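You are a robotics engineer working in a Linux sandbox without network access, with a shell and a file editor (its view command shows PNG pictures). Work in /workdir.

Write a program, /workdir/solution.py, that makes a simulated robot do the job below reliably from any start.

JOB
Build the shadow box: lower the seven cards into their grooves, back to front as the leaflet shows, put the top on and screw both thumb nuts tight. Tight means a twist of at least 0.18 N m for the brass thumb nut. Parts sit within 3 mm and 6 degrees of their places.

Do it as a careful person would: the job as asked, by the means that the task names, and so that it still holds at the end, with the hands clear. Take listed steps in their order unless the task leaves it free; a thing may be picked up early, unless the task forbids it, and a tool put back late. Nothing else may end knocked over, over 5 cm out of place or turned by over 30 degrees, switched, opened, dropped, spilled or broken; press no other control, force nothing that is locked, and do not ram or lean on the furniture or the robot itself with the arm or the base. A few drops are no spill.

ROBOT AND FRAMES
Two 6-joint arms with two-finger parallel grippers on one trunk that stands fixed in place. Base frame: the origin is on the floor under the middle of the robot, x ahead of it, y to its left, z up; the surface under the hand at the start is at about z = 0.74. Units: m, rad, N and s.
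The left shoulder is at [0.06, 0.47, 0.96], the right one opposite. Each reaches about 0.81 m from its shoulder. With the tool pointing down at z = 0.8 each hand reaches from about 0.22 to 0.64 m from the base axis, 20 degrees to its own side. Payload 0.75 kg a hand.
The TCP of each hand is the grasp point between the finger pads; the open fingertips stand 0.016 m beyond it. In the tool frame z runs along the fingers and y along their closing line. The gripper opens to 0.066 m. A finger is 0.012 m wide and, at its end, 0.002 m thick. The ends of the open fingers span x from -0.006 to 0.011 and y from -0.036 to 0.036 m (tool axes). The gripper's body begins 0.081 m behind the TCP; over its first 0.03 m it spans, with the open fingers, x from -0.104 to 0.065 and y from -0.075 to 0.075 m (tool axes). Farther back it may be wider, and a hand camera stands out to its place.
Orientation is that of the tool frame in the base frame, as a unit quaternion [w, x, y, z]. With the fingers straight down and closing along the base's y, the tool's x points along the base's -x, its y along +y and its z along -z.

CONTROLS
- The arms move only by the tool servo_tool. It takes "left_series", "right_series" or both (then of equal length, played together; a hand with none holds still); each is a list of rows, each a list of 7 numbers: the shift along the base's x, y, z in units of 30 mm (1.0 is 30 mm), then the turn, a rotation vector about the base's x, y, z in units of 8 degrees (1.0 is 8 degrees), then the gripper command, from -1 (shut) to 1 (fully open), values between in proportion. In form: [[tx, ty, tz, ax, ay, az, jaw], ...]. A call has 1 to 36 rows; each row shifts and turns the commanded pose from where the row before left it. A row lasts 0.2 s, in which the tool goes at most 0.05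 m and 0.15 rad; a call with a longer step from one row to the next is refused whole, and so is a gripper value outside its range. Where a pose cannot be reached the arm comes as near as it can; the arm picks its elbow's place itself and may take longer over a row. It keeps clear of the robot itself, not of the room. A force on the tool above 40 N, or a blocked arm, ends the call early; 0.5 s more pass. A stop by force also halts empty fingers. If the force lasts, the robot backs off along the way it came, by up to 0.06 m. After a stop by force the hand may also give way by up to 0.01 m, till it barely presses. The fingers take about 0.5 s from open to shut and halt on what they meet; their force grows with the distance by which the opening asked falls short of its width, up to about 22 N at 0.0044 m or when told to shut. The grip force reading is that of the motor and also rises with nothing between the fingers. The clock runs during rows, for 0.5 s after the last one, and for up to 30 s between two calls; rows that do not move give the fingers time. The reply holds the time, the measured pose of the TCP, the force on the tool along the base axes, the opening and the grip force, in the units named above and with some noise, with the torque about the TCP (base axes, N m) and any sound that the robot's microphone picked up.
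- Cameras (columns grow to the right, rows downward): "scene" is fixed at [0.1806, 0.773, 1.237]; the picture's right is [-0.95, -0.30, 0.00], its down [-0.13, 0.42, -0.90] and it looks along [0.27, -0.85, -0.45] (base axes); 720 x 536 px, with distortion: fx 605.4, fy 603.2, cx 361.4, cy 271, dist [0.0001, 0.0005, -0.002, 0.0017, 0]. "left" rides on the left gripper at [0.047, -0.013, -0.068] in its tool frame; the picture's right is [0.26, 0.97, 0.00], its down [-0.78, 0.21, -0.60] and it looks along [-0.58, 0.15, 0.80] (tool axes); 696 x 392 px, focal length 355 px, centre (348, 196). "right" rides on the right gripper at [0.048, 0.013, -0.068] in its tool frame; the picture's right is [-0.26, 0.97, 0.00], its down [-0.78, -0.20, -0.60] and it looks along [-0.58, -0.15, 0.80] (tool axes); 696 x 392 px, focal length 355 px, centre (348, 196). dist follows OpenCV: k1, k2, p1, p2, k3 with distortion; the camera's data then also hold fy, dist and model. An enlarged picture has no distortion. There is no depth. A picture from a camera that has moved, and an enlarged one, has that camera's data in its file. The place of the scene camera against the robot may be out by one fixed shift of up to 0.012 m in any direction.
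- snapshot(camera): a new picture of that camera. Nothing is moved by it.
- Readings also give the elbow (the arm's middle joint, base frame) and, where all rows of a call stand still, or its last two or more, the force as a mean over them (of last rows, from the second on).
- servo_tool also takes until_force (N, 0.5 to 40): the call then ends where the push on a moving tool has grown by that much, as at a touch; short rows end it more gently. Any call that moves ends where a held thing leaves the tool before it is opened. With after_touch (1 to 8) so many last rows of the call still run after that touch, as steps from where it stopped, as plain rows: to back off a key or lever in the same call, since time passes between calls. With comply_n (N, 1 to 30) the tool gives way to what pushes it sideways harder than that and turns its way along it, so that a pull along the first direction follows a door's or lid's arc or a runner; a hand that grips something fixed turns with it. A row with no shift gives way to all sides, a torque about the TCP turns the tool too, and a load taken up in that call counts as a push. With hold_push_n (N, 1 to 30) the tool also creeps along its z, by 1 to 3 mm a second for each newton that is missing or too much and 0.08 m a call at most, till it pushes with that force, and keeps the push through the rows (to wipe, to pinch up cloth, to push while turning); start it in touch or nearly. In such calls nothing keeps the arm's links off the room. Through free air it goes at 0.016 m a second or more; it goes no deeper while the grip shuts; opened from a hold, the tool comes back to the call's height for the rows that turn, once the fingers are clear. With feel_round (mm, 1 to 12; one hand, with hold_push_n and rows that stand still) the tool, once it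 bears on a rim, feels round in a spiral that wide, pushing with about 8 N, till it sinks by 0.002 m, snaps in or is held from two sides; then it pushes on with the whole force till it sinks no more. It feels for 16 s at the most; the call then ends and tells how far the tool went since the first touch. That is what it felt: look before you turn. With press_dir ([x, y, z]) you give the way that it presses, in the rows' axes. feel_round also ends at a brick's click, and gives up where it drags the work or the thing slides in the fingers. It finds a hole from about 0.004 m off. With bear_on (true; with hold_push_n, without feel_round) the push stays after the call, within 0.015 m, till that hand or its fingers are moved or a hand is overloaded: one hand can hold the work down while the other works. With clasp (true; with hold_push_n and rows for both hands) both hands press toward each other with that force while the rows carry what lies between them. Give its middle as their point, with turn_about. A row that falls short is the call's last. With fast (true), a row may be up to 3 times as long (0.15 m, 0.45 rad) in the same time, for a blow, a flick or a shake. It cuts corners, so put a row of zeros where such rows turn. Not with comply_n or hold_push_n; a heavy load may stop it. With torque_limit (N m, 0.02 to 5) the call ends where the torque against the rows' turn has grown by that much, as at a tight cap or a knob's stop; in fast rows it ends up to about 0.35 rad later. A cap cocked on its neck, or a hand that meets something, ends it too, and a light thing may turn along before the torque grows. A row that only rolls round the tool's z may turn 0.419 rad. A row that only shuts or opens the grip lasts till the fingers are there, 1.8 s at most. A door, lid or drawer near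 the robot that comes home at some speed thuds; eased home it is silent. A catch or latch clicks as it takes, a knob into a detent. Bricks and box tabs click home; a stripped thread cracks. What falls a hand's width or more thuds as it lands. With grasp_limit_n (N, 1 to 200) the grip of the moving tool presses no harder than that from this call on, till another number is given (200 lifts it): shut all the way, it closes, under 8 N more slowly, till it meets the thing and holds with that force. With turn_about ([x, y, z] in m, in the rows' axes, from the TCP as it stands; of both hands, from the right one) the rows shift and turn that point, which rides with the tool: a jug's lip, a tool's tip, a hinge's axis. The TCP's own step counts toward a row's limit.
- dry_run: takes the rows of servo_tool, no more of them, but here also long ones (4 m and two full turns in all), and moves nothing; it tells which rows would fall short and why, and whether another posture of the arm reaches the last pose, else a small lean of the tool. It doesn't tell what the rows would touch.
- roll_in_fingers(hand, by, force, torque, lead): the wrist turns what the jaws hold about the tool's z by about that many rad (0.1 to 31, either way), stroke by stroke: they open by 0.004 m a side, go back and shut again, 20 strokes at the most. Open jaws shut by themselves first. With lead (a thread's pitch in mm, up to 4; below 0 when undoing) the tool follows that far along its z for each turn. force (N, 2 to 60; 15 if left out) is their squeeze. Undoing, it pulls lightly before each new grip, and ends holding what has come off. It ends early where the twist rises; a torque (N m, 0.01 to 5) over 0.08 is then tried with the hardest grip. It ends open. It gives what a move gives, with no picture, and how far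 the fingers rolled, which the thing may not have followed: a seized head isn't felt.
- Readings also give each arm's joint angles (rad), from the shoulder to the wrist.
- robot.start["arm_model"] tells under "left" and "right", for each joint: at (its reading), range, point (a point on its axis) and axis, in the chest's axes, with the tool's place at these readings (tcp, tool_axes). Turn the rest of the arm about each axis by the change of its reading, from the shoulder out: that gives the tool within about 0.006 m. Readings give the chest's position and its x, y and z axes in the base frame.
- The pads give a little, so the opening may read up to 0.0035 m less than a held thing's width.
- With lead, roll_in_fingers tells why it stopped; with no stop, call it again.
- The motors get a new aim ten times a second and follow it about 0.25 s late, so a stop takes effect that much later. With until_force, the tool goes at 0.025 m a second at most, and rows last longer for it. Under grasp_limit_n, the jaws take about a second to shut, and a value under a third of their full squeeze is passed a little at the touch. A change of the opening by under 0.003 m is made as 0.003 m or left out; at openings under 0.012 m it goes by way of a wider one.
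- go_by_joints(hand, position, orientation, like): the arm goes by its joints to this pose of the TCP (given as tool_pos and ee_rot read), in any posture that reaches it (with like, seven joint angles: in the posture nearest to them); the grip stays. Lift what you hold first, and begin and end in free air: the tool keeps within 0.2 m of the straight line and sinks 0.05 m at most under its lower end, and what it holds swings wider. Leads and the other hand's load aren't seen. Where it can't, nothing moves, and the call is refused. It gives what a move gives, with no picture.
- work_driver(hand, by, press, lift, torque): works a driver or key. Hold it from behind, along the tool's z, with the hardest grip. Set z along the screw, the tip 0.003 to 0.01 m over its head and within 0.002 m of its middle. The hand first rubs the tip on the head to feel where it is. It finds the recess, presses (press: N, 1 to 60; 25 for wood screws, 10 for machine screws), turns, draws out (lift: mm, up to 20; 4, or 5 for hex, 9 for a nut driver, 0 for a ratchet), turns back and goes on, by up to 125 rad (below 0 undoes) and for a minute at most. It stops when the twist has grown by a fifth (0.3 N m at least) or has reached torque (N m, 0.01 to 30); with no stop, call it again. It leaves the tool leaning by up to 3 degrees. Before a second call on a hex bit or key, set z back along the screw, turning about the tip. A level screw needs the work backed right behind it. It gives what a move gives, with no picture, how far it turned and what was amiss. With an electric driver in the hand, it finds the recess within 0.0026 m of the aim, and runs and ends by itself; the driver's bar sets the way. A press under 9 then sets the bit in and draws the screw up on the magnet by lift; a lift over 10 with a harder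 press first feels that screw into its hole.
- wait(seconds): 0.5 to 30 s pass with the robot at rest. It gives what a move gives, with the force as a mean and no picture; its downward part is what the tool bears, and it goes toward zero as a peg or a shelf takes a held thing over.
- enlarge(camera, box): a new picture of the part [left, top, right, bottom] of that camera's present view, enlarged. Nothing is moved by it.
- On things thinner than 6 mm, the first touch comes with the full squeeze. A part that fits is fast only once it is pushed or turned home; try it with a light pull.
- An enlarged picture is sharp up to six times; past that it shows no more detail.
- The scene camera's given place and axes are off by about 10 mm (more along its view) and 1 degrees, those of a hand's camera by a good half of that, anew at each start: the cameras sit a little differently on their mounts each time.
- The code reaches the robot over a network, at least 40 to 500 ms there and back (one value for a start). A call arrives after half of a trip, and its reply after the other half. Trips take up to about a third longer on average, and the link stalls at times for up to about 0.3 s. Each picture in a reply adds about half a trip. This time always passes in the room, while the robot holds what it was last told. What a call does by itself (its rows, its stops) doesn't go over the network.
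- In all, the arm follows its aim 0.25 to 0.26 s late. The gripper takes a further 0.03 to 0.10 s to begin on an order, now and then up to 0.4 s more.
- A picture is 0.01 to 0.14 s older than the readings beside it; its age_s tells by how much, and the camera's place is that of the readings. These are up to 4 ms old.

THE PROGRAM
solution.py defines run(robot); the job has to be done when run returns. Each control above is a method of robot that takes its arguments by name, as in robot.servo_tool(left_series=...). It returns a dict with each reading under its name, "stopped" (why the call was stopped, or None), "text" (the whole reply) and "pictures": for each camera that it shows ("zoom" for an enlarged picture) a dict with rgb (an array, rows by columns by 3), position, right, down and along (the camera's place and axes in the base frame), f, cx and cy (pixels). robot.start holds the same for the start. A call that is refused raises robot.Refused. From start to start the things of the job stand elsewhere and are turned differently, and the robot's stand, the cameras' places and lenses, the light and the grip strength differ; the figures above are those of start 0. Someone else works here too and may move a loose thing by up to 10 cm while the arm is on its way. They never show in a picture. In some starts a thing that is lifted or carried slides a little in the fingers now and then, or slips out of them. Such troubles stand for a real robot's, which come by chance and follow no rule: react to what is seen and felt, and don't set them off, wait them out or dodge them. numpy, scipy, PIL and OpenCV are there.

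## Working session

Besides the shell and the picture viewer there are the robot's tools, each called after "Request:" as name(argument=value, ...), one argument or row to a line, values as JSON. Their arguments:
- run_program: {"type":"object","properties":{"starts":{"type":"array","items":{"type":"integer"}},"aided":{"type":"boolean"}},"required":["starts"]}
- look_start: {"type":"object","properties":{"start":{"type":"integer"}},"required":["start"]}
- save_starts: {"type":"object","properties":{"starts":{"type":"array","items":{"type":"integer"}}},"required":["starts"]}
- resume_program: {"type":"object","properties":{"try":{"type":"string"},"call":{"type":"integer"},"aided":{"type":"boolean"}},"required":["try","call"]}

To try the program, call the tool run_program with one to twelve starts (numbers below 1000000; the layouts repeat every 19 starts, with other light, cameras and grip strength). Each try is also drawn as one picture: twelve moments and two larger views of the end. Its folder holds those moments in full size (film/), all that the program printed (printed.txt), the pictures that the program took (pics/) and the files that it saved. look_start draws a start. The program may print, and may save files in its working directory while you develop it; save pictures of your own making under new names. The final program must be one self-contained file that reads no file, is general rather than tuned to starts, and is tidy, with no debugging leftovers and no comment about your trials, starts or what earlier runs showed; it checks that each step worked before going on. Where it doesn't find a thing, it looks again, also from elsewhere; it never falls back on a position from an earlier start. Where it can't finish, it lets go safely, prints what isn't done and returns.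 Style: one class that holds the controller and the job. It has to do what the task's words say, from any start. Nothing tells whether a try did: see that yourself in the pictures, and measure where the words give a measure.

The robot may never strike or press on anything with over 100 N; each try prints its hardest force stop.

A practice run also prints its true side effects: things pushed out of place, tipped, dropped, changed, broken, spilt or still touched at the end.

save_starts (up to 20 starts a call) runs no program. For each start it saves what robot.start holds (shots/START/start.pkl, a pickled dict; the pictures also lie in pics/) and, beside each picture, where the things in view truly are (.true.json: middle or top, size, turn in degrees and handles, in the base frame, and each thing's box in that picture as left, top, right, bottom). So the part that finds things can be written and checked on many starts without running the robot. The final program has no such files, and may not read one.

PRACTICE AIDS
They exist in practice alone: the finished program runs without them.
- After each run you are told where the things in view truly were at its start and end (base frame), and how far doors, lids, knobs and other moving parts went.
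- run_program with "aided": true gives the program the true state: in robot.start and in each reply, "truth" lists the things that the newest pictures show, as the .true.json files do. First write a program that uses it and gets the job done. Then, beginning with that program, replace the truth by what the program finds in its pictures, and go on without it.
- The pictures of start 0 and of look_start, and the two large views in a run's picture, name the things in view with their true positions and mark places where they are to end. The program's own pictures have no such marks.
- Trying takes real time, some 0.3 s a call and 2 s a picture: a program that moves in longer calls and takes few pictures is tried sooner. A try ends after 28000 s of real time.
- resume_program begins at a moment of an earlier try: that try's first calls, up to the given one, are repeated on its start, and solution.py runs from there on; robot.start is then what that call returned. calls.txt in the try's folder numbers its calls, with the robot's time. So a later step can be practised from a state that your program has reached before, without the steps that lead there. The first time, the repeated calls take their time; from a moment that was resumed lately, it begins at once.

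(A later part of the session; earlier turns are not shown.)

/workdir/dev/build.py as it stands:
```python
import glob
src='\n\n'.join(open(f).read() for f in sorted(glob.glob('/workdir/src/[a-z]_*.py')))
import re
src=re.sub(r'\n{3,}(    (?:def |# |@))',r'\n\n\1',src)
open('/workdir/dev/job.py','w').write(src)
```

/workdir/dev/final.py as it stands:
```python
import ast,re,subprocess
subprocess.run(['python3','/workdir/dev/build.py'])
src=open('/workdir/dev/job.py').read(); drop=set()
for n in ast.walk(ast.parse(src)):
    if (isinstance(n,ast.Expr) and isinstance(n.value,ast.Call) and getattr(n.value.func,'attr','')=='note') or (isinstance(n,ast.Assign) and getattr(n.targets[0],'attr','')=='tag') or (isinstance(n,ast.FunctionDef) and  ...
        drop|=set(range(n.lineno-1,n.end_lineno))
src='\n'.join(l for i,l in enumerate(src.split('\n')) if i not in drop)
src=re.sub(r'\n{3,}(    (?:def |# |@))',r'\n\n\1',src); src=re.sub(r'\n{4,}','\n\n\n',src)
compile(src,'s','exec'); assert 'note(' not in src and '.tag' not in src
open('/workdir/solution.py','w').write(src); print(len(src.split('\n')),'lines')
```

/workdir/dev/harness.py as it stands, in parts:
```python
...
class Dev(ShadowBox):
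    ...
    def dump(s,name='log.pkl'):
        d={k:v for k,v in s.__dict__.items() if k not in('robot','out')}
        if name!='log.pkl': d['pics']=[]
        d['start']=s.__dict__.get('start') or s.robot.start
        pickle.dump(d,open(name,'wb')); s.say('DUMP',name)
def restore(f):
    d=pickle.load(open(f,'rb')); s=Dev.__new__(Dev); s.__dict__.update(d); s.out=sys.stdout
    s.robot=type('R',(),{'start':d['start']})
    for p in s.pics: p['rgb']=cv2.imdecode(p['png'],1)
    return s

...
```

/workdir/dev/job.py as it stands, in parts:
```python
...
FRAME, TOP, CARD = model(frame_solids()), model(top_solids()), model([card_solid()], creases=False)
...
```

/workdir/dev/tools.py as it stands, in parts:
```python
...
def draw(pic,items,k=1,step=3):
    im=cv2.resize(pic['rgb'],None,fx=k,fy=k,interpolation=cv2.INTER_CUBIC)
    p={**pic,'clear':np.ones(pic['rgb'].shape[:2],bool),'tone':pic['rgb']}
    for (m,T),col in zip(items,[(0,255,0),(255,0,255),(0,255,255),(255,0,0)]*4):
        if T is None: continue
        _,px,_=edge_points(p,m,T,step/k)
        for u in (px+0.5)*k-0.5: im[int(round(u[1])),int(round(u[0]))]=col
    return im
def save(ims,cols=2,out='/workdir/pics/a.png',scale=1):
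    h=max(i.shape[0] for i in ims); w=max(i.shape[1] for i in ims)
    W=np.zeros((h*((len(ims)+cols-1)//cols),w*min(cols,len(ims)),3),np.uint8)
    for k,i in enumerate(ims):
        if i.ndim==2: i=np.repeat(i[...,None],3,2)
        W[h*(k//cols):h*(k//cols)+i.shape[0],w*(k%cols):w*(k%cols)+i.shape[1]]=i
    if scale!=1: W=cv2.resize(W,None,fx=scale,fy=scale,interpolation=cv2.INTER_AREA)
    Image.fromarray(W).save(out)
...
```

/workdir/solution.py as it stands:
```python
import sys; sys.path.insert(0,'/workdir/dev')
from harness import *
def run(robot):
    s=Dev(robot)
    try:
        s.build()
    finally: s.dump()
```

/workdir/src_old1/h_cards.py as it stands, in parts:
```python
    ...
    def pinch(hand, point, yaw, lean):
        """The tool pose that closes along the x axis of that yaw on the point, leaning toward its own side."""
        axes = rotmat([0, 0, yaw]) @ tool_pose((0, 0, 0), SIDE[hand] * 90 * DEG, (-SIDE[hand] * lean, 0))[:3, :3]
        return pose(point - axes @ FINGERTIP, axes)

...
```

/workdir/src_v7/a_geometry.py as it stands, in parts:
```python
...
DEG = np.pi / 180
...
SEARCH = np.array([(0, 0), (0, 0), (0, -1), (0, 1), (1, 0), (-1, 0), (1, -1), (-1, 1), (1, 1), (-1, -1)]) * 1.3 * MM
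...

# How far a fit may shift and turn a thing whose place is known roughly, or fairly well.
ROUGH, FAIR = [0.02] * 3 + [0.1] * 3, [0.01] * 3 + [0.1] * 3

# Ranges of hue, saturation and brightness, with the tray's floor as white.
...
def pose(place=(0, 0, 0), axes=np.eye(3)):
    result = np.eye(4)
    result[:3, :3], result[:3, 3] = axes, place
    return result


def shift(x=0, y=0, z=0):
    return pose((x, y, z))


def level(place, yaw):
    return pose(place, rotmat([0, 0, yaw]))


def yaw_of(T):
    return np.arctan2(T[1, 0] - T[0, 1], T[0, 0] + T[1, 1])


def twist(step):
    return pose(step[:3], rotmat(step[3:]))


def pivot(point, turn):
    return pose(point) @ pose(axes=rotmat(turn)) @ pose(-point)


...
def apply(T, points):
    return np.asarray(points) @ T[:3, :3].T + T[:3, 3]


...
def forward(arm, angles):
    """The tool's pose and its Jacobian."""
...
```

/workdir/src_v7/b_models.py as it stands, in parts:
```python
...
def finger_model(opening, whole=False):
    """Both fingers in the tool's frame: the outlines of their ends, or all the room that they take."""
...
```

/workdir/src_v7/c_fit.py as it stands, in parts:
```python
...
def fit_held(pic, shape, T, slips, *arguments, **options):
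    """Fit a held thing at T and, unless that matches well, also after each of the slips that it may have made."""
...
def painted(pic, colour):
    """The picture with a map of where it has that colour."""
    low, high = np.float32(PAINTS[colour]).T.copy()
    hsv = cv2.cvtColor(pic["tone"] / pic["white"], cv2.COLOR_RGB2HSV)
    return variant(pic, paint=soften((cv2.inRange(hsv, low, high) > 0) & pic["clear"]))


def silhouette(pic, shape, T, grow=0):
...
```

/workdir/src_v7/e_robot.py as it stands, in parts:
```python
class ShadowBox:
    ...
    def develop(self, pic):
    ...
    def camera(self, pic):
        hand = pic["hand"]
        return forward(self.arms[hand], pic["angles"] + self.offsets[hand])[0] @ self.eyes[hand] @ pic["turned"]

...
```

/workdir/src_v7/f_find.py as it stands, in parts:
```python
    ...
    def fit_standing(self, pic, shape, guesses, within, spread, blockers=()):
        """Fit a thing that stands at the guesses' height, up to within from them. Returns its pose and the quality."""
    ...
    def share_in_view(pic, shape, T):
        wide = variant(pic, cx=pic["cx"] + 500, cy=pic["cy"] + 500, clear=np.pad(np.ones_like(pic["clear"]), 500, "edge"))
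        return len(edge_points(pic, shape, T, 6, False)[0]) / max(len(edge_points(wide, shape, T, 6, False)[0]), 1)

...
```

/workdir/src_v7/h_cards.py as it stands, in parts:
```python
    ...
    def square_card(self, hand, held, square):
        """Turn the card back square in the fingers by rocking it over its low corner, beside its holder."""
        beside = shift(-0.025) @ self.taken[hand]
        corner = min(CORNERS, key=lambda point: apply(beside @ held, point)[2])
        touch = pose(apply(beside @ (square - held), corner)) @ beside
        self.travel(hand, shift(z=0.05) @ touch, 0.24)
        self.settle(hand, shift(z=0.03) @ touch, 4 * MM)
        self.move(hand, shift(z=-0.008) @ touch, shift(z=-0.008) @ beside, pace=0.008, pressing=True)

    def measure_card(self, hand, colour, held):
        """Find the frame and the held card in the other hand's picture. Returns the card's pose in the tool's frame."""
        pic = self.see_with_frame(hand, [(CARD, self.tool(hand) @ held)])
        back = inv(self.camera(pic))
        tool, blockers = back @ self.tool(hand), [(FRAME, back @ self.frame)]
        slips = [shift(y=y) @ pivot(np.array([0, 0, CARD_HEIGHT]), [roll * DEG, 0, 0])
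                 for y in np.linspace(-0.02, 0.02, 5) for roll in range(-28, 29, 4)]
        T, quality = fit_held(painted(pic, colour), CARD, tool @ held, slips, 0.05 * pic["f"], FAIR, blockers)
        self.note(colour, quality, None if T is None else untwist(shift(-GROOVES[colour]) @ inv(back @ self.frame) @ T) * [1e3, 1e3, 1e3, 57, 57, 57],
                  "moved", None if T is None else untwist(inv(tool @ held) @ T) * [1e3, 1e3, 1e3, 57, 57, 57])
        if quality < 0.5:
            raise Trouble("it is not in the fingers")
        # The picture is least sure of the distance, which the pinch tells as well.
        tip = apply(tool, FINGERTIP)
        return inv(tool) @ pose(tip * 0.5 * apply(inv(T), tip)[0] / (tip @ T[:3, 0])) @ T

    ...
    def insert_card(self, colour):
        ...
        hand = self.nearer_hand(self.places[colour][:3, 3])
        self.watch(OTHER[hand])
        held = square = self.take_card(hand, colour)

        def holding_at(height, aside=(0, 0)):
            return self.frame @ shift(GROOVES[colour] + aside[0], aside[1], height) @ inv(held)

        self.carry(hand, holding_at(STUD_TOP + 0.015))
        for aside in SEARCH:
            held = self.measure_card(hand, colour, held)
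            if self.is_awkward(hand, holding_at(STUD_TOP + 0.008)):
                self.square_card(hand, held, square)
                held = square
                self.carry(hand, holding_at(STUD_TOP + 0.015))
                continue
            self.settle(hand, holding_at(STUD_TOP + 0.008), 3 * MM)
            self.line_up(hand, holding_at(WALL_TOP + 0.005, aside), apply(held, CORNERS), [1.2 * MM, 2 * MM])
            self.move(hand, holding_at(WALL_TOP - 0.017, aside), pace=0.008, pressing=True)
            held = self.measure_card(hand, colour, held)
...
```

View /workdir/pics/a.png

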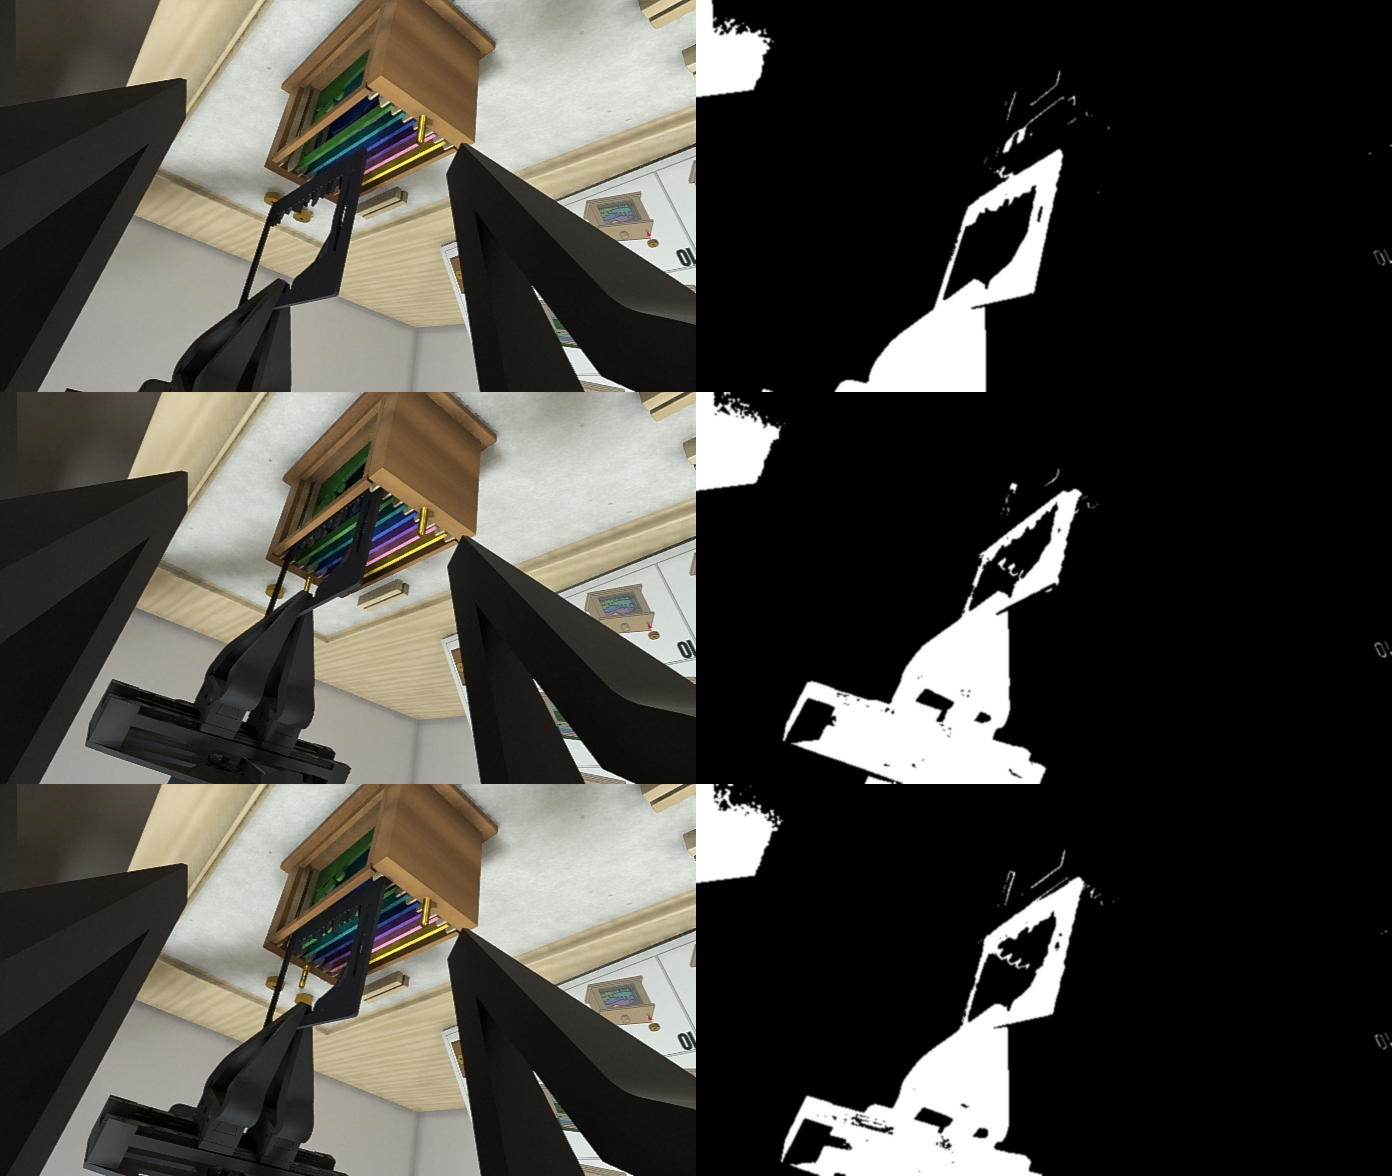

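```bash
cd /workdir && cat > dev/cardcheck.py <<'E'
import sys,re,pickle; sys.path.insert(0,'/workdir/dev')
from tools import *
from multiprocessing import Pool
cv2.setNumThreads(1)
V={'cur':(FAIR,.5),'x2':([.002,.01,.01,.1,.03,.03],.5),'x1':([.001,.01,.01,.1,.02,.02],.5),'x.5':([.0005,.01,.01,.1,.015,.015],.5),'x1k0':([.001,.01,.01,.1,.02,.02],0)}
def fix(tool,T,k):
    tip=apply(tool,FINGERTIP); return inv(tool)@pose(tip*k*apply(inv(T),tip)[0]/(tip@T[:3,0]))@T
slips=[shift(y=y)@pivot(np.array([0,0,CARD_HEIGHT]),[roll*DEG,0,0]) for y in np.linspace(-0.02,0.02,5) for roll in range(-28,29,4)]
def one(d):
    s=restore(d+'/log.pkl'); L=open(d+'/log.txt').read().split('\n'); idx={p['call']:k for k,p in enumerate(s.pics)}; out=[]; prev=None
    def ctx(call):
        p=s.pics[idx[call]]; pic=s.develop(dict(p)); hand=OTHER[p['hand']]; q,op=p['both'][hand]
        tool=forward(s.arms[hand],q+s.offsets[hand])[0]; back=inv(s.camera(pic))
        pic['clear']=pic['clear']&~silhouette(pic,finger_model(op,whole=True),back@tool,3)
        return pic,back,back@tool,s.pics[idx[call]+1]['frame']
    for i,l in enumerate(L):
        m=re.match(r' *(\d+) +\S+ (\w+) ([\d.]+) \[(.*)\] moved',l)
        if not m or m.group(2) not in CARDS: continue
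        call,col=int(m.group(1)),m.group(2); v=np.array(m.group(4).split(),float)/[1e3,1e3,1e3,57,57,57]
        if ' corners ' not in L[i+1]: prev=(call,v); continue
        pic,back,tool,frame=ctx(prev[0]); held=fix(tool,back@frame@shift(GROOVES[col])@twist(prev[1]),.5)
        pic,back,tool,frame=ctx(call); P=painted(pic,col); row={}
        for n,(sp,k) in V.items():
            T,q=fit_held(P,CARD,tool@held,slips,0.05*pic['f'],sp,[(FRAME,back@frame)])
            row[n]=np.r_[(apply(shift(-GROOVES[col])@inv(back@frame)@tool@fix(tool,T,k),CORNERS)-CORNERS).ravel()/MM,q]
        out.append((d[-12:],call,col,row))
    return out
if __name__=='__main__':
    with Pool(2) as P: R=sum(P.map(one,[d for r in sys.argv[1:] for d in sorted(glob.glob(f'/workdir/runs/{r}_start*'))],1),[])
    pickle.dump(R,open('/tmp/cc.pkl','wb'))
    ok=lambda r:(np.abs(r[:6])<[3.8,6,85]*2).all()
    good=[x for x in R if any(ok(r) for r in x[3].values())]
    for n in V:
        a=np.array([x[3][n] for x in good]); X=np.abs(a[:,[0,3]]).max(1); Y=np.abs(a[:,1])
        print(n,len(R),'ok',sum(ok(x[3][n]) for x in R),'x',np.percentile(X,[50,90,99,100]),'y',np.percentile(Y,[50,90,99,100]),'qmin',a[:,6].min())
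    for x in R:
        if not all(ok(r) for r in x[3].values()): print(x[:3],np.round(x[3]['cur'][:6],1),'|',np.round(x[3]['x1'][:6],1),'ok' if ok(x[3]['x1']) else '')
E
OMP_NUM_THREADS=1 timeout 575 python3 dev/cardcheck.py 046 047 051
```

```text
cur 286 ok 257 x [0.88 2.49 6.35 6.87] y [ 0.99  3.57  7.36 10.14] qmin 0.6526334722862224
x2 286 ok 274 x [0.75 1.97 3.48 5.8 ] y [0.87 2.98 5.14 8.5 ] qmin 0.6272786257315086
x1 286 ok 274 x [0.78 2.03 3.26 3.85] y [0.89 2.9  4.72 5.04] qmin 0.6523028649292391
x.5 286 ok 272 x [0.77 1.91 3.42 5.54] y [0.94 2.88 4.48 5.31] qmin 0.6270097030640017
x1k0 286 ok 260 x [0.92 2.85 4.33 4.8 ] y [1.01 4.93 7.53 8.38] qmin 0.6523028649292391
('046_start220', 172, 'black') [ 6.9 -8.4 70.4  3.5 -8.2 76.7] | [ 1.6 -2.3 73.8  1.4 -2.3 76.9] ok
('046_start221', 116, 'blue') [ 0.2  1.4 76.3 -0.1  1.4 78.2] | [ 1.1  3.1 74.3  1.6  3.1 75.3] ok
('046_start221', 179, 'black') [ 0.3  0.1 76.8  0.4  0.1 77.6] | [ 3.7 -4.8 74.6  2.  -4.7 78.9] ok
('046_start223', 166, 'green') [ 0.9  3.6 72.5  0.2  3.6 72.7] | [ 1.   4.3 71.5  0.8  4.3 72. ] ok
('046_start224', 179, 'black') [ 4.4 -6.  76.6  1.3 -6.  79.1] | [ 2.5 -4.2 77.9  0.9 -4.1 80.9] ok
('046_start226', 173, 'black') [ 5.  -5.  76.8  1.8 -4.9 77.4] | [ 2.1 -1.9 78.4  0.7 -1.9 77.7] ok
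('046_start226', 180, 'black') [ 2.5 -3.2 77.4  1.  -3.2 79.3] | [ 2.5 -3.6 77.2  1.1 -3.5 79.8] ok
('046_start226', 186, 'black') [-2.   2.5 80.3 -1.1  2.6 76.6] | [ 2.8 -2.9 77.7  1.1 -2.9 77.6] ok
('046_start226', 192, 'black') [ 6.6 -7.2 72.7  2.8 -7.  78.3] | [-0.1  0.9 75.9 -0.3  0.9 74.8] ok
('046_start228', 52, 'yellow') [ 1.  -0.2 84.6  0.8 -0.2 84.1] | [ 0.8 -0.5 85.   0.3 -0.5 84.4] 
('046_start228', 185, 'black') [ 5.4 -6.9 74.3  1.6 -6.8 77. ] | [ 0.7 -0.9 80.1 -0.3 -0.9 80.3] ok
('046_start228', 192, 'black') [ 5.4 -7.1 75.3  1.9 -7.  78.1] | [ 2.1 -2.9 80.   0.6 -2.9 81.2] ok
('046_start231', 113, 'blue') [ 0.2 -0.3 77.6 -0.4 -0.3 77.6] | [ 1.7  4.7 72.9  2.   4.7 73.5] ok
('047_start234', 156, 'black') [ 5.1 -6.7 76.7  1.9 -6.6 79.3] | [ 2.4 -3.  78.2  0.6 -3.  77.9] ok
('047_start234', 162, 'black') [ 3.9 -5.8 74.9  1.5 -5.8 77.2] | [ 1.5 -2.8 76.4  0.6 -2.8 77.3] ok
('047_start234', 169, 'black') [  6.7 -10.1  63.    2.7  -9.9  68.4] | [-0.  -0.7 70.9 -0.2 -0.7 71. ] ok
('047_start235', 168, 'black') [-1.   1.6 77.7 -0.7  1.6 76.8] | [ 2.5 -2.5 75.3  0.7 -2.5 76.1] ok
('047_start236', 110, 'blue') [ 0.4 -7.3 72.   3.7 -4.4 97.5] | [ 0.5 -7.4 72.   3.6 -4.6 97.6] 
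('047_start237', 174, 'black') [ 3.5 -5.7 75.2  1.8 -5.6 78.6] | [-0.8  0.4 77.9 -0.1  0.4 76.5] ok
('047_start238', 118, 'blue') [ 0.2  0.4 99.1 -0.5  0.9 87.6] | [ 0.3  0.8 97.8  0.1  1.3 86.9] 
('047_start238', 125, 'blue') [-2.5 -8.9 77.6  1.4 -6.9 98.9] | [-2.6 -9.  78.1  1.1 -7.1 99.1] 
('047_start238', 131, 'blue') [ 0.1  0.1 99.9 -1.9  1.5 81.6] | [ 1.7  4.7 96.8  0.5  6.2 77.6] 
('047_start238', 139, 'blue') [ 2.8 -3.8 97.5  4.4 -3.7 93.2] | [ 2.8 -4.5 98.5  3.6 -4.4 94.1] 
('047_start238', 147, 'blue') [ 2.8 -0.4 98.8  0.9  0.  89.2] | [ 2.7 -0.6 99.3  0.6 -0.2 89.5] 
('047_start238', 154, 'blue') [-2.5 -3.1 79.4 -3.8 -3.1 81.5] | [-3.1 -4.2 80.4 -3.  -4.2 81.2] ok
('047_start238', 222, 'black') [ 1.   5.  91.5  7.9  6.9 71.9] | [ 0.8  5.2 91.7  7.9  7.  72.4] 
('047_start238', 228, 'black') [ 3.1  5.  91.3  2.4  5.3 82.4] | [ 3.   5.1 91.5  2.4  5.4 82.8] 
('047_start238', 243, 'black') [-0.1  8.5 94.6  4.  10.2 75.3] | [ 1.   7.2 92.2  4.8  8.6 74.6] 
('047_start238', 249, 'black') [ 1.4 -2.4 72.4  1.5 -2.3 76.6] | [ 3.9 -5.  70.8  2.6 -4.9 76.9] 
('047_start239', 207, 'black') [ 4.1 -5.9 72.4  2.2 -5.9 73.5] | [-1.7  0.9 79.  -0.1  0.9 78. ] ok
('047_start239', 215, 'black') [ 2.3 -3.5 74.   1.  -3.5 74.7] | [ 2.6 -4.  73.4  1.  -4.  73.7] ok
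('047_start242', 211, 'black') [ 4.7 -5.1 73.5  2.2 -5.  77.7] | [-1.3  2.6 76.8 -0.7  2.6 75. ] ok
('047_start243', 116, 'blue') [ 0.3  2.  73.3 -0.5  2.1 75.7] | [ 1.4  3.5 71.6  1.   3.6 72.7] ok
('051_start244', 113, 'blue') [ 1.2  3.  73.7  1.5  3.  74.7] | [ 1.5  3.  73.2  1.7  3.  74.6] ok
('051_start244', 182, 'black') [ 3.9 -5.5 74.9  2.5 -5.5 78. ] | [ 3.2 -4.7 75.4  2.3 -4.7 78.1] ok
('051_start244', 188, 'black') [ 6.3 -8.  70.6  2.6 -7.8 75. ] | [ 2.7 -2.8 76.   1.  -2.8 76.9] ok
('051_start245', 173, 'black') [ 5.1 -7.1 72.7  2.1 -6.8 79.1] | [ 0.1 -0.9 74.6 -0.5 -0.9 74.8] ok
('051_start245', 180, 'black') [-2.9  2.7 81.  -1.1  2.7 80.1] | [-3.5  3.8 78.  -2.   3.8 75. ] ok
('051_start250', 192, 'black') [ 5.4 -6.7 69.7  2.6 -6.5 76. ] | [-2.2  3.9 74.1 -1.2  3.9 72.5] ok
('051_start250', 201, 'black') [-3.3  5.6 96.3  0.7  6.7 81.3] | [ 1.5 -1.4 82.3  4.8 -1.3 79.1] 
('051_start250', 207, 'black') [ 5.1 -5.7 76.7  1.6 -5.7 75.4] | [-1.3  1.4 80.6 -0.9  1.4 77.4] ok
('051_start252', 169, 'black') [ 0.8 -1.4 74.4 -0.1 -1.3 72.4] | [ 1.8 -3.7 73.7  0.6 -3.6 75.6] ok
('051_start256', 178, 'black') [ 5.1 -6.1 76.8  2.1 -6.1 79.3] | [ 1.5 -1.4 79.   0.5 -1.4 77.6] ok
('051_start257', 196, 'black') [ 4.  -5.1 74.6  1.8 -5.  77.3] | [ 1.2 -1.2 76.6  0.6 -1.2 76.9] ok
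('051_start260', 171, 'black') [ 4.2 -5.4 75.5  1.8 -5.4 78.2] | [-2.3  2.7 79.4 -1.1  2.7 78. ] ok
```

```bash
cd /workdir && python3 - <<'E'
def sub(p,old,new,cnt=1):
    s=open(p).read(); assert s.count(old)==cnt,(p,old,s.count(old)); open(p,'w').write(s.replace(old,new))
sub('src/a_geometry.py','''# How far a fit may shift and turn a thing whose place is known roughly, or fairly well.
ROUGH, FAIR = [0.02] * 3 + [0.1] * 3, [0.01] * 3 + [0.1] * 3
''','''# How far a fit may shift and turn a thing whose place is known roughly or fairly well, and a card in the pinch.
ROUGH, FAIR, IN_PLANE = [0.02] * 3 + [0.1] * 3, [0.01] * 3 + [0.1] * 3, [0.001, 0.01, 0.01, 0.1, 0.02, 0.02]
''')
p='src/h_cards.py'
sub(p,'def measure_card(self, hand, colour, held):','def measure_card(self, hand, colour, held, spread):')
sub(p,'0.05 * pic["f"], FAIR, blockers)','0.05 * pic["f"], spread, blockers)')
sub(p,'''        for aside in SEARCH:
            held = self.measure_card(hand, colour, held)
''','''        for aside in SEARCH:
            held = self.measure_card(hand, colour, held, FAIR)
''')
sub(p,'''pressing=True)
            held = self.measure_card(hand, colour, held)
''','''pressing=True)
            held = self.measure_card(hand, colour, held, IN_PLANE)
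''')
E
python3 dev/build.py
cat runs/03[5-9]_start*/log.txt runs/04*_start*/log.txt runs/051*/log.txt | grep -E " (yellow|pink|purple|blue|teal|green|black) [0-9.]+ (\(|None)" | awk '{print $4,$3}' | sort -n | head -24 | tr '\n' ';'; echo; cat runs/03[5-9]_start*/log.txt runs/04*_start*/log.txt runs/051*/log.txt | grep -E " black [0-9.]+ (\(|None)" | wc -l; cat runs/03[5-9]_start*/printed.txt runs/04*_start*/printed.txt runs/051*/printed.txt | grep Trouble | sed -E 's/(yellow|pink|purple|blue|teal|green|black)/X/; s/(left|right)/S/' | sort | uniq -c | sort -rn
cat > /tmp/bk.py <<'E'
import sys; sys.path.insert(0,'/workdir/dev')
from tools import *
ims=[]
for run,call in (('051_start246',141),('051_start260',158)):
    s=restore(f'/workdir/runs/{run}/log.pkl')
    p=[p for p in s.pics if p['call']==call][0]
    pic=painted(s.develop(dict(p)),'black'); card=s.places['black']
    guesses = [level(card[:3, 3], yaw_of(card) + turn) for turn in np.arange(-12, 13, 3) * DEG]
    seen,q=s.fit_standing(pic, CARD, guesses, 0.015, [0.01, 0.01, 0.001, 0.003, 0.02, 0.05])
    T=inv(s.camera(pic))@seen; print(q,s.share_in_view(pic,CARD,T))
    ims+=[draw(pic,[(CARD,T)]),np.uint8(pic['paint']*255)]
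save(ims,2)
E
python3 /tmp/bk.py
```

```text
green find;green find;pink find;pink find;pink find;pink find;pink find;pink find;pink find;pink find;pink find;pink find;pink find;pink find;pink find;pink find;pink find;pink find;pink find;pink find;pink find;pink find;pink find;pink find;
109
     50 Trouble with putting the box back: the hand has no room to take it.
     23 Trouble with putting the S nut on: it is nowhere to be seen.
     22 Trouble with putting the S nut on: it has slipped out of the fingers.
     20 Trouble with putting the S nut on: the nut is not at the fingers.
     10 Trouble with putting the top on: it has slipped out of the fingers.
     10 Trouble with putting the S nut on: the hand has no room to set it upright.
     10 Trouble with putting the S nut on: the fingers missed it.
     10 Trouble with overturn: the hand has no room to set it upS.
      9 Trouble with overturn: something is in the hand's way.
      7 Trouble with putting the X card in: it is nowhere to be seen.
      6 Trouble with tightening the S nut: the nut is not at the fingers.
      5 Trouble with tightening the S nut: the nut does not get tight.
      5 Trouble with putting the S nut on: the hand has no room to take it.
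      4 Trouble with putting the S nut on: it does not sit on its stud.
      4 Trouble with putting the S nut on: induced.
      2 Trouble with putting the top on: it is not where it was seen.
      2 Trouble with putting the top on: it does not lie on the frame.
      2 Trouble with putting the X card in: it has not gone down its groove.
      2 Trouble with finding the parts: the pictures of the frame do not agree.
      1 Trouble with putting the X card in: something is in the hand's way.
      1 Trouble with putting the X card in: it has slipped out of the fingers.
      1 Trouble with putting the X card in: it does not enter its groove.
      1 Trouble with overturn: it has slipped out of the fingers.
      1 Trouble with drawing the frame near: the hand has met something.
0.18265087175264602 0.7723577235772358
0.2870654519073472 0.9385964912280702
```

View /workdir/pics/a.png

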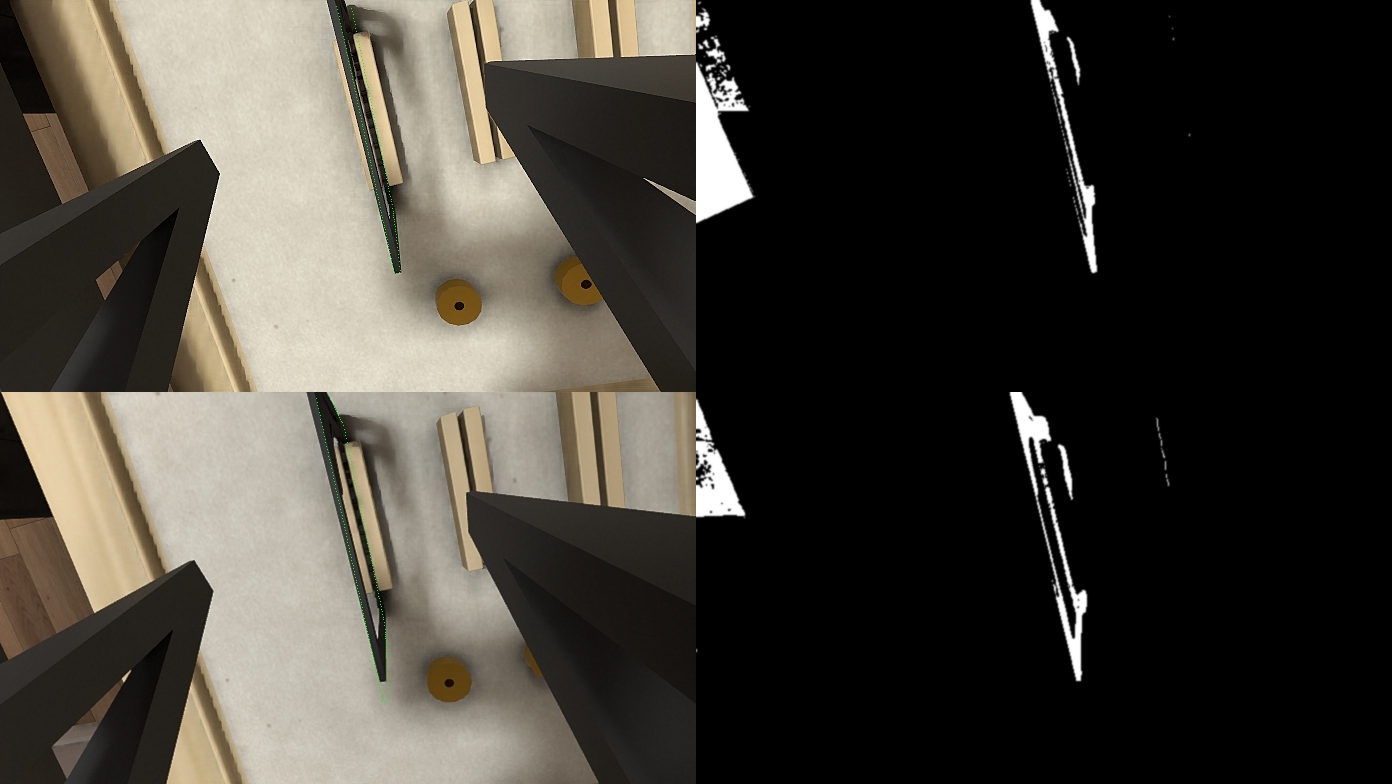

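```bash
cd /workdir && python3 dev/final.py && wc solution.py && awk 'length>125{print FILENAME": "FNR}' solution.py && python3 -m pyflakes solution.py 2>&1 | head; python3 -c "import ast;ast.parse(open('solution.py').read())"; sed -n 1,330p solution.py
```

```text
1471 lines
 1470  9495 75210 solution.py
python3.13: No module named pyflakes
"""Build the shadow box: seven cards into their grooves, the top on, both thumb nuts tight.

Every part is found by its colour and then measured by fitting an outline model to the edges in a
hand camera's picture. The arms' joint offsets are calibrated on the frame. While one hand sets a
part in, the other one watches it and the frame together.
"""
from itertools import product

import cv2
import numpy as np
from numpy.linalg import inv, norm
from scipy.optimize import least_squares
from scipy.spatial.transform import Rotation

MM = 0.001
DEG = np.pi / 180
SIDE = {"left": 1, "right": -1}
OTHER = {"left": "right", "right": "left"}
DOWN = np.diag([-1.0, 1.0, -1.0])
JOINTS = [0, 1, 3, 4, 5, 6]
OPEN, ROUND_OPENING = 0.066, 0.042
REACH = 0.592
CELL = 3
ALL_ROUND = np.arange(0, 360, 15) * DEG
FINGERTIP, PALM = np.array([[3.8, 0, 16], [0, 0, -100]]) * MM

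# The cards from back to front, as the leaflet shows them.
CARDS = ["yellow", "pink", "purple", "blue", "teal", "green", "black"]
GROOVES = dict(zip(CARDS, np.linspace(27, -27, 7) * MM))
CARD_HEIGHT, HOLDER_HEIGHT, STUD_Y = 84 * MM, 16 * MM, 67 * MM

# A card's lower corners, and the frame's studs, which are also the top's holes.
CORNERS, STUDS = (np.array([[0, y, 0], [0, -y, 0]]) for y in (59 * MM, STUD_Y))

# How far the fingers reach down over a card, the top's knob and a nut, and the middle of a nut's rim.
PINCH = 14 * MM
KNOB, NUT_GRIP, NUT_MIDDLE = np.array([[0, 0, 7.5], [0, 0, 1.8], [0, 0, 8.4]]) * MM

# Where a part is tried, one place after the other, round the place at which it is seen to belong.
SEARCH = np.array([(0, 0), (0, 0), (0, -1), (0, 1), (1, 0), (-1, 0), (1, -1), (-1, 1), (1, 1), (-1, -1)]) * 1.3 * MM

# Where a missing part is looked for, to either side of the frame's first place, and at which azimuth.
LOOKOUTS = [(0, 0.32, 0), (0, 0.16, 0), (-0.15, 0.3, 0), (-0.15, 0.1, 0), (0.04, 0.06, 70), (0.12, 0.3, 0), (0, 0.45, 0)]

# Heights over the frame's foot.
GROOVE_FOOT, WALL_TOP, NUT_SEAT, THREAD_TOP, STUD_TOP = np.array([10, 95, 100.6, 105.7, 116]) * MM

# Twists as the wrist reads them, with its own friction: the least that proves 0.18 N m, and the one aimed at.
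TIGHT, FIRM = 0.235, 0.32

# How far a fit may shift and turn a thing whose place is known roughly or fairly well, and a card in the pinch.
ROUGH, FAIR, IN_PLANE = [0.02] * 3 + [0.1] * 3, [0.01] * 3 + [0.1] * 3, [0.001, 0.01, 0.01, 0.1, 0.02, 0.02]

# Ranges of hue, saturation and brightness, with the tray's floor as white.
PAINTS = {"yellow": ((37, 60), (0.58, 1), (0.25, 2)), "pink": ((315, 352), (0.22, 0.7), (0.35, 2)),
          "purple": ((252, 290), (0.3, 1), (0.15, 2)), "blue": ((208, 242), (0.42, 1), (0.15, 2)),
          "teal": ((165, 200), (0.4, 1), (0.15, 2)), "green": ((90, 145), (0.33, 1), (0.12, 2)),
          "black": ((0, 360), (0, 0.35), (0, 0.3)), "oak": ((20, 34.5), (0.37, 0.72), (0.15, 1.1)),
          "brass": ((32, 54), (0.62, 1), (0.2, 2)), "tray": ((0, 360), (0, 0.14), (0.5, 2))}


class Trouble(Exception):
    """A step could not be done."""


# Poses are 4 x 4 matrices.

def rotmat(vector):
    return cv2.Rodrigues(np.array(vector, float))[0]


def rotvec(matrix):
    return Rotation.from_matrix(matrix).as_rotvec()


def pose(place=(0, 0, 0), axes=np.eye(3)):
    result = np.eye(4)
    result[:3, :3], result[:3, 3] = axes, place
    return result


def shift(x=0, y=0, z=0):
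    return pose((x, y, z))


def level(place, yaw):
    return pose(place, rotmat([0, 0, yaw]))


def yaw_of(T):
    return np.arctan2(T[1, 0] - T[0, 1], T[0, 0] + T[1, 1])


def twist(step):
    return pose(step[:3], rotmat(step[3:]))


def pivot(point, turn):
    return pose(point) @ pose(axes=rotmat(turn)) @ pose(-point)


def untwist(T):
    return np.r_[T[:3, 3], rotvec(T[:3, :3])]


def apply(T, points):
    return np.asarray(points) @ T[:3, :3].T + T[:3, 3]


def unit(vectors):
    return vectors / np.maximum(norm(vectors, axis=-1, keepdims=True), 1e-12)


def tool_pose(place, yaw, lean=(0, 0)):
    """The tool pointing down, turned by yaw and then leant about the x and y axes."""
    return pose(place, rotmat([*lean, 0]) @ rotmat([0, 0, yaw]) @ DOWN)


def tool_angles(T):
    """Yaw and lean of a tool pose."""
    axis = np.cross([0, 0, -1], T[:3, 2])
    lean = unit(axis) * np.arctan2(norm(axis), -T[2, 2])
    return np.r_[yaw_of(rotmat(-lean) @ T[:3, :3] @ DOWN), lean[:2]]


def between(start, end, pace):
    """Poses along the straight way from start to end, one for each row."""
    a, b = (np.r_[T[:3, 3], tool_angles(T)] for T in (start, end))
    turn = abs(b[3] - a[3]) + norm(b[4:] - a[4:])
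    count = int(max(norm(b[:3] - a[:3]) / pace, turn / min(0.12, 5 * pace))) + 1
    return [tool_pose(v[:3], v[3], v[4:]) for v in np.linspace(a, b, count + 1)[1:]]


def forward(arm, angles):
    """The tool's pose and its Jacobian."""
    T, axes, points = np.eye(4), [], []
    for axis, point, angle in zip(arm["axes"], arm["points"], angles - arm["zero"]):
        axes.append(T[:3, :3] @ axis)
        points.append(apply(T, point))
        turn = rotmat(axis * angle)
        T = T @ pose(point - turn @ point, turn)
    T = T @ arm["tool"]
    return T, np.hstack([np.cross(axes, T[:3, 3] - points), axes]).T


def inverse(arm, goal, angles):
    """The joint angles next to the given ones that put the tool at goal."""
    for _ in range(40):
        T, J = forward(arm, angles)
        error = np.r_[goal[:3, 3] - T[:3, 3], rotvec(goal[:3, :3] @ T[:3, :3].T)]
        if np.abs(error).max() < 1e-5:
            break
        step = np.linalg.solve(J.T @ J + 1e-5 * np.eye(6), J.T @ error)
        angles = angles + step / max(1, np.abs(step).max() / 0.3)
    return angles


# A model is a set of convex solids with their edges. Sizes are given in mm.

def loft(low, high, fine=False):
    """The solid between two polygons. The edges of a fine one are fitted only from close by."""
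    low, high = np.array(low, float) * MM, np.array(high, float) * MM
    n = len(low)
    k = np.arange(n)
    after = np.roll(k, -1)
    caps = [np.cross(p[1] - p[0], p[2] - p[1]) for p in (low, high)]
    normals = unit(np.vstack([np.cross(low[after] - low, high - low)] + caps))
    anchors = np.vstack([low, low[0], high[0]])
    corners = np.vstack([low, high])
    normals *= np.sign(((anchors - corners.mean(0)) * normals).sum(1))[:, None]
    return dict(corners=corners, planes=np.c_[normals, (normals * anchors).sum(1)],
                a=np.vstack([low, low, high]), b=np.vstack([high, low[after], high[after]]),
                n1=normals[np.r_[k, k, k]], n2=normals[np.r_[np.roll(k, 1), [n] * n, [n + 1] * n]],
                fine=np.full(3 * n, fine))


def rectangle(x, y, z):
    return [(x[0], y[0], z), (x[1], y[0], z), (x[1], y[1], z), (x[0], y[1], z)]


def block(x, y, z, fine=False):
    return loft(rectangle(x, y, z[0]), rectangle(x, y, z[1]), fine)


def cone(x, y, z, radii, fine=False, sides=16):
    a = np.arange(sides) * 2 * np.pi / sides
    return loft(*[np.c_[x + r * np.cos(a), y + r * np.sin(a), np.full(sides, h)] for r, h in zip(radii, z)], fine)


def with_edges(solid, count):
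    """The solid with only so many of its edges."""
    return {**solid, **{key: solid[key][:count] for key in ("a", "b", "n1", "n2", "fine")}}


def model(solids, creases=True):
    result = {key: np.concatenate([s[key] for s in solids]) for key in ("a", "b", "n1", "n2", "fine", "planes")}
    result["crease"] = ((result["n1"] * result["n2"]).sum(1) < 0.8) & creases
    result["hulls"] = [s["corners"] for s in solids]
    result["first"] = np.cumsum([0] + [len(s["planes"]) for s in solids[:-1]])
    return result


def frame_solids():
    """Origin on the tray under the middle of the base, x toward the back."""
    inside, rail = (-60, 60), (-39.1, -34.3)
    solids = [block((-47.3, 47), (-82, 82), (3.6, 10)), block((34.6, 38.7), inside, (10, 94.8)),
              block(rail, inside, (89.7, 94.8)), block(rail, inside, (10, 17.1), True)]
    for s in (1, -1):
        wall = [(60, 10), (74, 10), (74, 95), (62, 95), (60, 88.6)]
        solids += [loft(*[[(x, s * y, z) for y, z in wall] for x in (-39.1, 38.3)]),
                   block(rail, (s * 54.6, s * 60), (17.1, 89.7), True),
                   cone(0, s * 67, (95, 114.9), (2.3, 2.3), sides=12),
                   cone(0, s * 67, (114.9, 116.6), (2.3, 1), True, 12)]
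        rib = [(-3, 10), (3, 10), (3, 88.6), (1, 95), (-1, 95), (-3, 88.6)]
        for middle in np.arange(8) * 9 - 31.5:
            solids.append(loft(*[[(middle + x, s * y, z) for x, z in rib] for y in (54.5, 62)], True))
    return solids


def top_solids(x=0, y=0, z=0):
    return ([block((x - 43.2, x + 43.2), (y - 80, y + 80), (z, z + 5.7)), cone(x, y, (z + 9, z + 22.2), (10.7, 10.7), True)]
            + [cone(x, y + hole, (z + 4.7, z + 5.7), (3.25, 3.25), True, 12) for hole in (-67, 67)])


def card_solid(x=0, z=0):
    """Origin in the middle of the lower edge, x through the card."""
    outline = [(-56.8, 0), (56.8, 0), (59, 7), (59, 84), (-59, 84), (-59, 7)]
    return loft(*[[(x + face, y, z + height) for y, height in outline] for face in (-1.2, 1.2)])


def finger_model(opening, whole=False):
    """Both fingers in the tool's frame: the outlines of their ends, or all the room that they take."""
    x, y, z = ((-25, 23), (6, 33), -50) if whole else ((-13.9, 16.15), (3.55, 17.15), -20)
    half, solids = opening / MM / 2, []
    for s in (1, -1):
        end = rectangle((-1.2, 8.8), s * (half + np.array([0.1, 1.75])), 16)
        solids.append(with_edges(loft(end, rectangle(x, s * (half + np.array(y)), z)), 8))
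    return model(solids, creases=False)


def gap(shape, other, T):
    """About the least distance between two models; T is the other one's pose in the first one's frame."""
    distances = []
    for solids, edges, place in ((shape, other, T), (other, shape, inv(T))):
        points = apply(place, np.linspace(edges["a"], edges["b"], 20).reshape(-1, 3))
        beyond = points @ solids["planes"][:, :3].T - solids["planes"][:, 3]
        distances.append(np.maximum.reduceat(beyond, solids["first"], axis=1).min())
    return min(distances)


FRAME, TOP, CARD = model(frame_solids()), model(top_solids()), model([card_solid()], creases=False)
BULK = model([block((-48, 48), (-83, 83), (0, 120))])
HOLDER = model([block((-10, 10), (-38, 38), (0, HOLDER_HEIGHT / MM))])
GRIPPER = model([block((-104, 65), (-75, 75), (-130, -81)), block((-25, 65), (-45, 45), (-81, -55))])
NUT = model([cone(0, 0, (3.8, 13), (12.85, 12.85), sides=24), cone(0, 0, (-0.2, 3.8), (7.1, 7.1), True)]
            + [cone(0, 0, (z, z + 1), (2.8, 2.8), True, 12) for z in (-0.2, 12)])

# A nut turned over about its middle, and the ways in which a fallen one can lie.
OVERTURNED = pivot(NUT_MIDDLE, [np.pi, 0, 0])
FALLEN = [level([0, 0, height * MM], yaw) @ pivot(NUT_MIDDLE, [0, tilt * DEG, 0])
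          for tilt, height, yaws in ((35, 2, ALL_ROUND), (90, 4, ALL_ROUND), (180, -3.8, [0])) for yaw in yaws]


# Fitting models to pictures. T is the pose of the model in the camera's frame.

def project(pic, points):
    return pic["f"] * points[..., :2] / np.maximum(points[..., 2:], 1e-3) + [pic["cx"], pic["cy"]]


def hidden(shape, eye, points, margin):
    """Which of the points the shape, grown by margin, hides from the eye."""
    normals, distance = shape["planes"][:, :3], shape["planes"][:, 3] + margin
    slope = (eye - points) @ normals.T
    t = (distance - points @ normals.T) / np.where(np.abs(slope) < 1e-12, 1e-12, slope)
    enter = np.maximum.reduceat(np.where(slope < 0, t, 0), shape["first"], axis=1)
    leave = np.minimum.reduceat(np.where(slope >= 0, t, 1), shape["first"], axis=1)
    return (np.maximum(enter, 0) < np.minimum(leave, 1)).any(1)


def edge_points(pic, shape, T, spacing, fine=True, blockers=()):
    """Points on the edges in view, with their pixels and the edges' outward normals in the picture."""
    eye = inv(T)[:3, 3]
    a, b = shape["a"], shape["b"]
    front1, front2 = (((eye - a) * shape[n]).sum(1) > 0 for n in ("n1", "n2"))
    edges = np.flatnonzero(((front1 != front2) | (front1 & shape["crease"])) & (fine | ~shape["fine"]))
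    along = project(pic, apply(T, b[edges])) - project(pic, apply(T, a[edges]))
    length = norm(along, axis=1)
    count = np.clip(np.round(length / spacing), length > 2, 150).astype(int)
    owner = np.repeat(np.arange(len(edges)), count)
    t = (np.arange(len(owner)) - (np.cumsum(count) - count)[owner] + 0.5) / count[owner]
    points = a[edges][owner] + t[:, None] * (b - a)[edges][owner]
    seen = apply(T, points)
    pixels = project(pic, seen)
    size = np.array(pic["clear"].shape[::-1])
    keep = (seen[:, 2] > 0.02) & ((pixels > 4) & (pixels < size - 4)).all(1)
    keep[keep] = pic["clear"][tuple(pixels[keep, ::-1].astype(int).T)]
    keep[keep] = ~hidden(shape, eye, points[keep], -0.25 * MM)
    for other, place in blockers:
        back = inv(place)
        keep[keep] = ~hidden(other, back[:3, 3], apply(back, seen[keep]), 0.5 * MM)
    normals = (unit(along)[:, ::-1] * [-1, 1])[owner]
    outward = project(pic, apply(T, points + MM * (shape["n1"] + shape["n2"])[edges][owner])) - pixels
    normals[(normals * outward).sum(1) < 0] *= -1
    return points[keep], pixels[keep], normals[keep]


def sample(image, pixels):
    return cv2.remap(image, np.float32(pixels), None, cv2.INTER_LINEAR, borderMode=cv2.BORDER_REPLICATE)


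def nearby_edges(pic, pixels, normals, reach):
    """Offsets and strengths of the three strongest edges along each normal; with paint, only where it ends."""
    steps = np.arange(-reach - 2, reach + 2.01, 0.5)
    profile = 0
    for aside in (-2, 0, 2):
        at = (pixels + aside * normals[:, ::-1] * [1, -1])[:, None] + steps[:, None] * normals[:, None]
        profile += sample(pic["tone"], at) / 3
    slope = np.sqrt(((profile[:, 2:] - profile[:, :-2]) ** 2).mean(2))
    middle = slope[:, 1:-1]
    contrast = middle / (profile[:, 2:-2].mean(2) + 25)
    peaks = np.where((middle > slope[:, :-2]) & (middle >= slope[:, 2:]) & (contrast > 0.012), contrast, 0)
    if "paint" in pic:
        inner, outer = (sample(pic["paint"], pixels[:, None] + (steps[2:-2, None] + d) * normals[:, None])
                        for d in (-2.5, 2.5))
        peaks *= inner - outer > 0.3
    k = np.argsort(-peaks, axis=1)[:, :3]
    strength = np.take_along_axis(peaks, k, 1)
    strength[strength < 0.25 * strength[:, :1]] = 0
    a, b, c = (np.take_along_axis(slope, k + i, 1) for i in range(3))
    offsets = steps[k + 2] + 0.25 * (a - c) / np.minimum(a - 2 * b + c, -1e-9)
```

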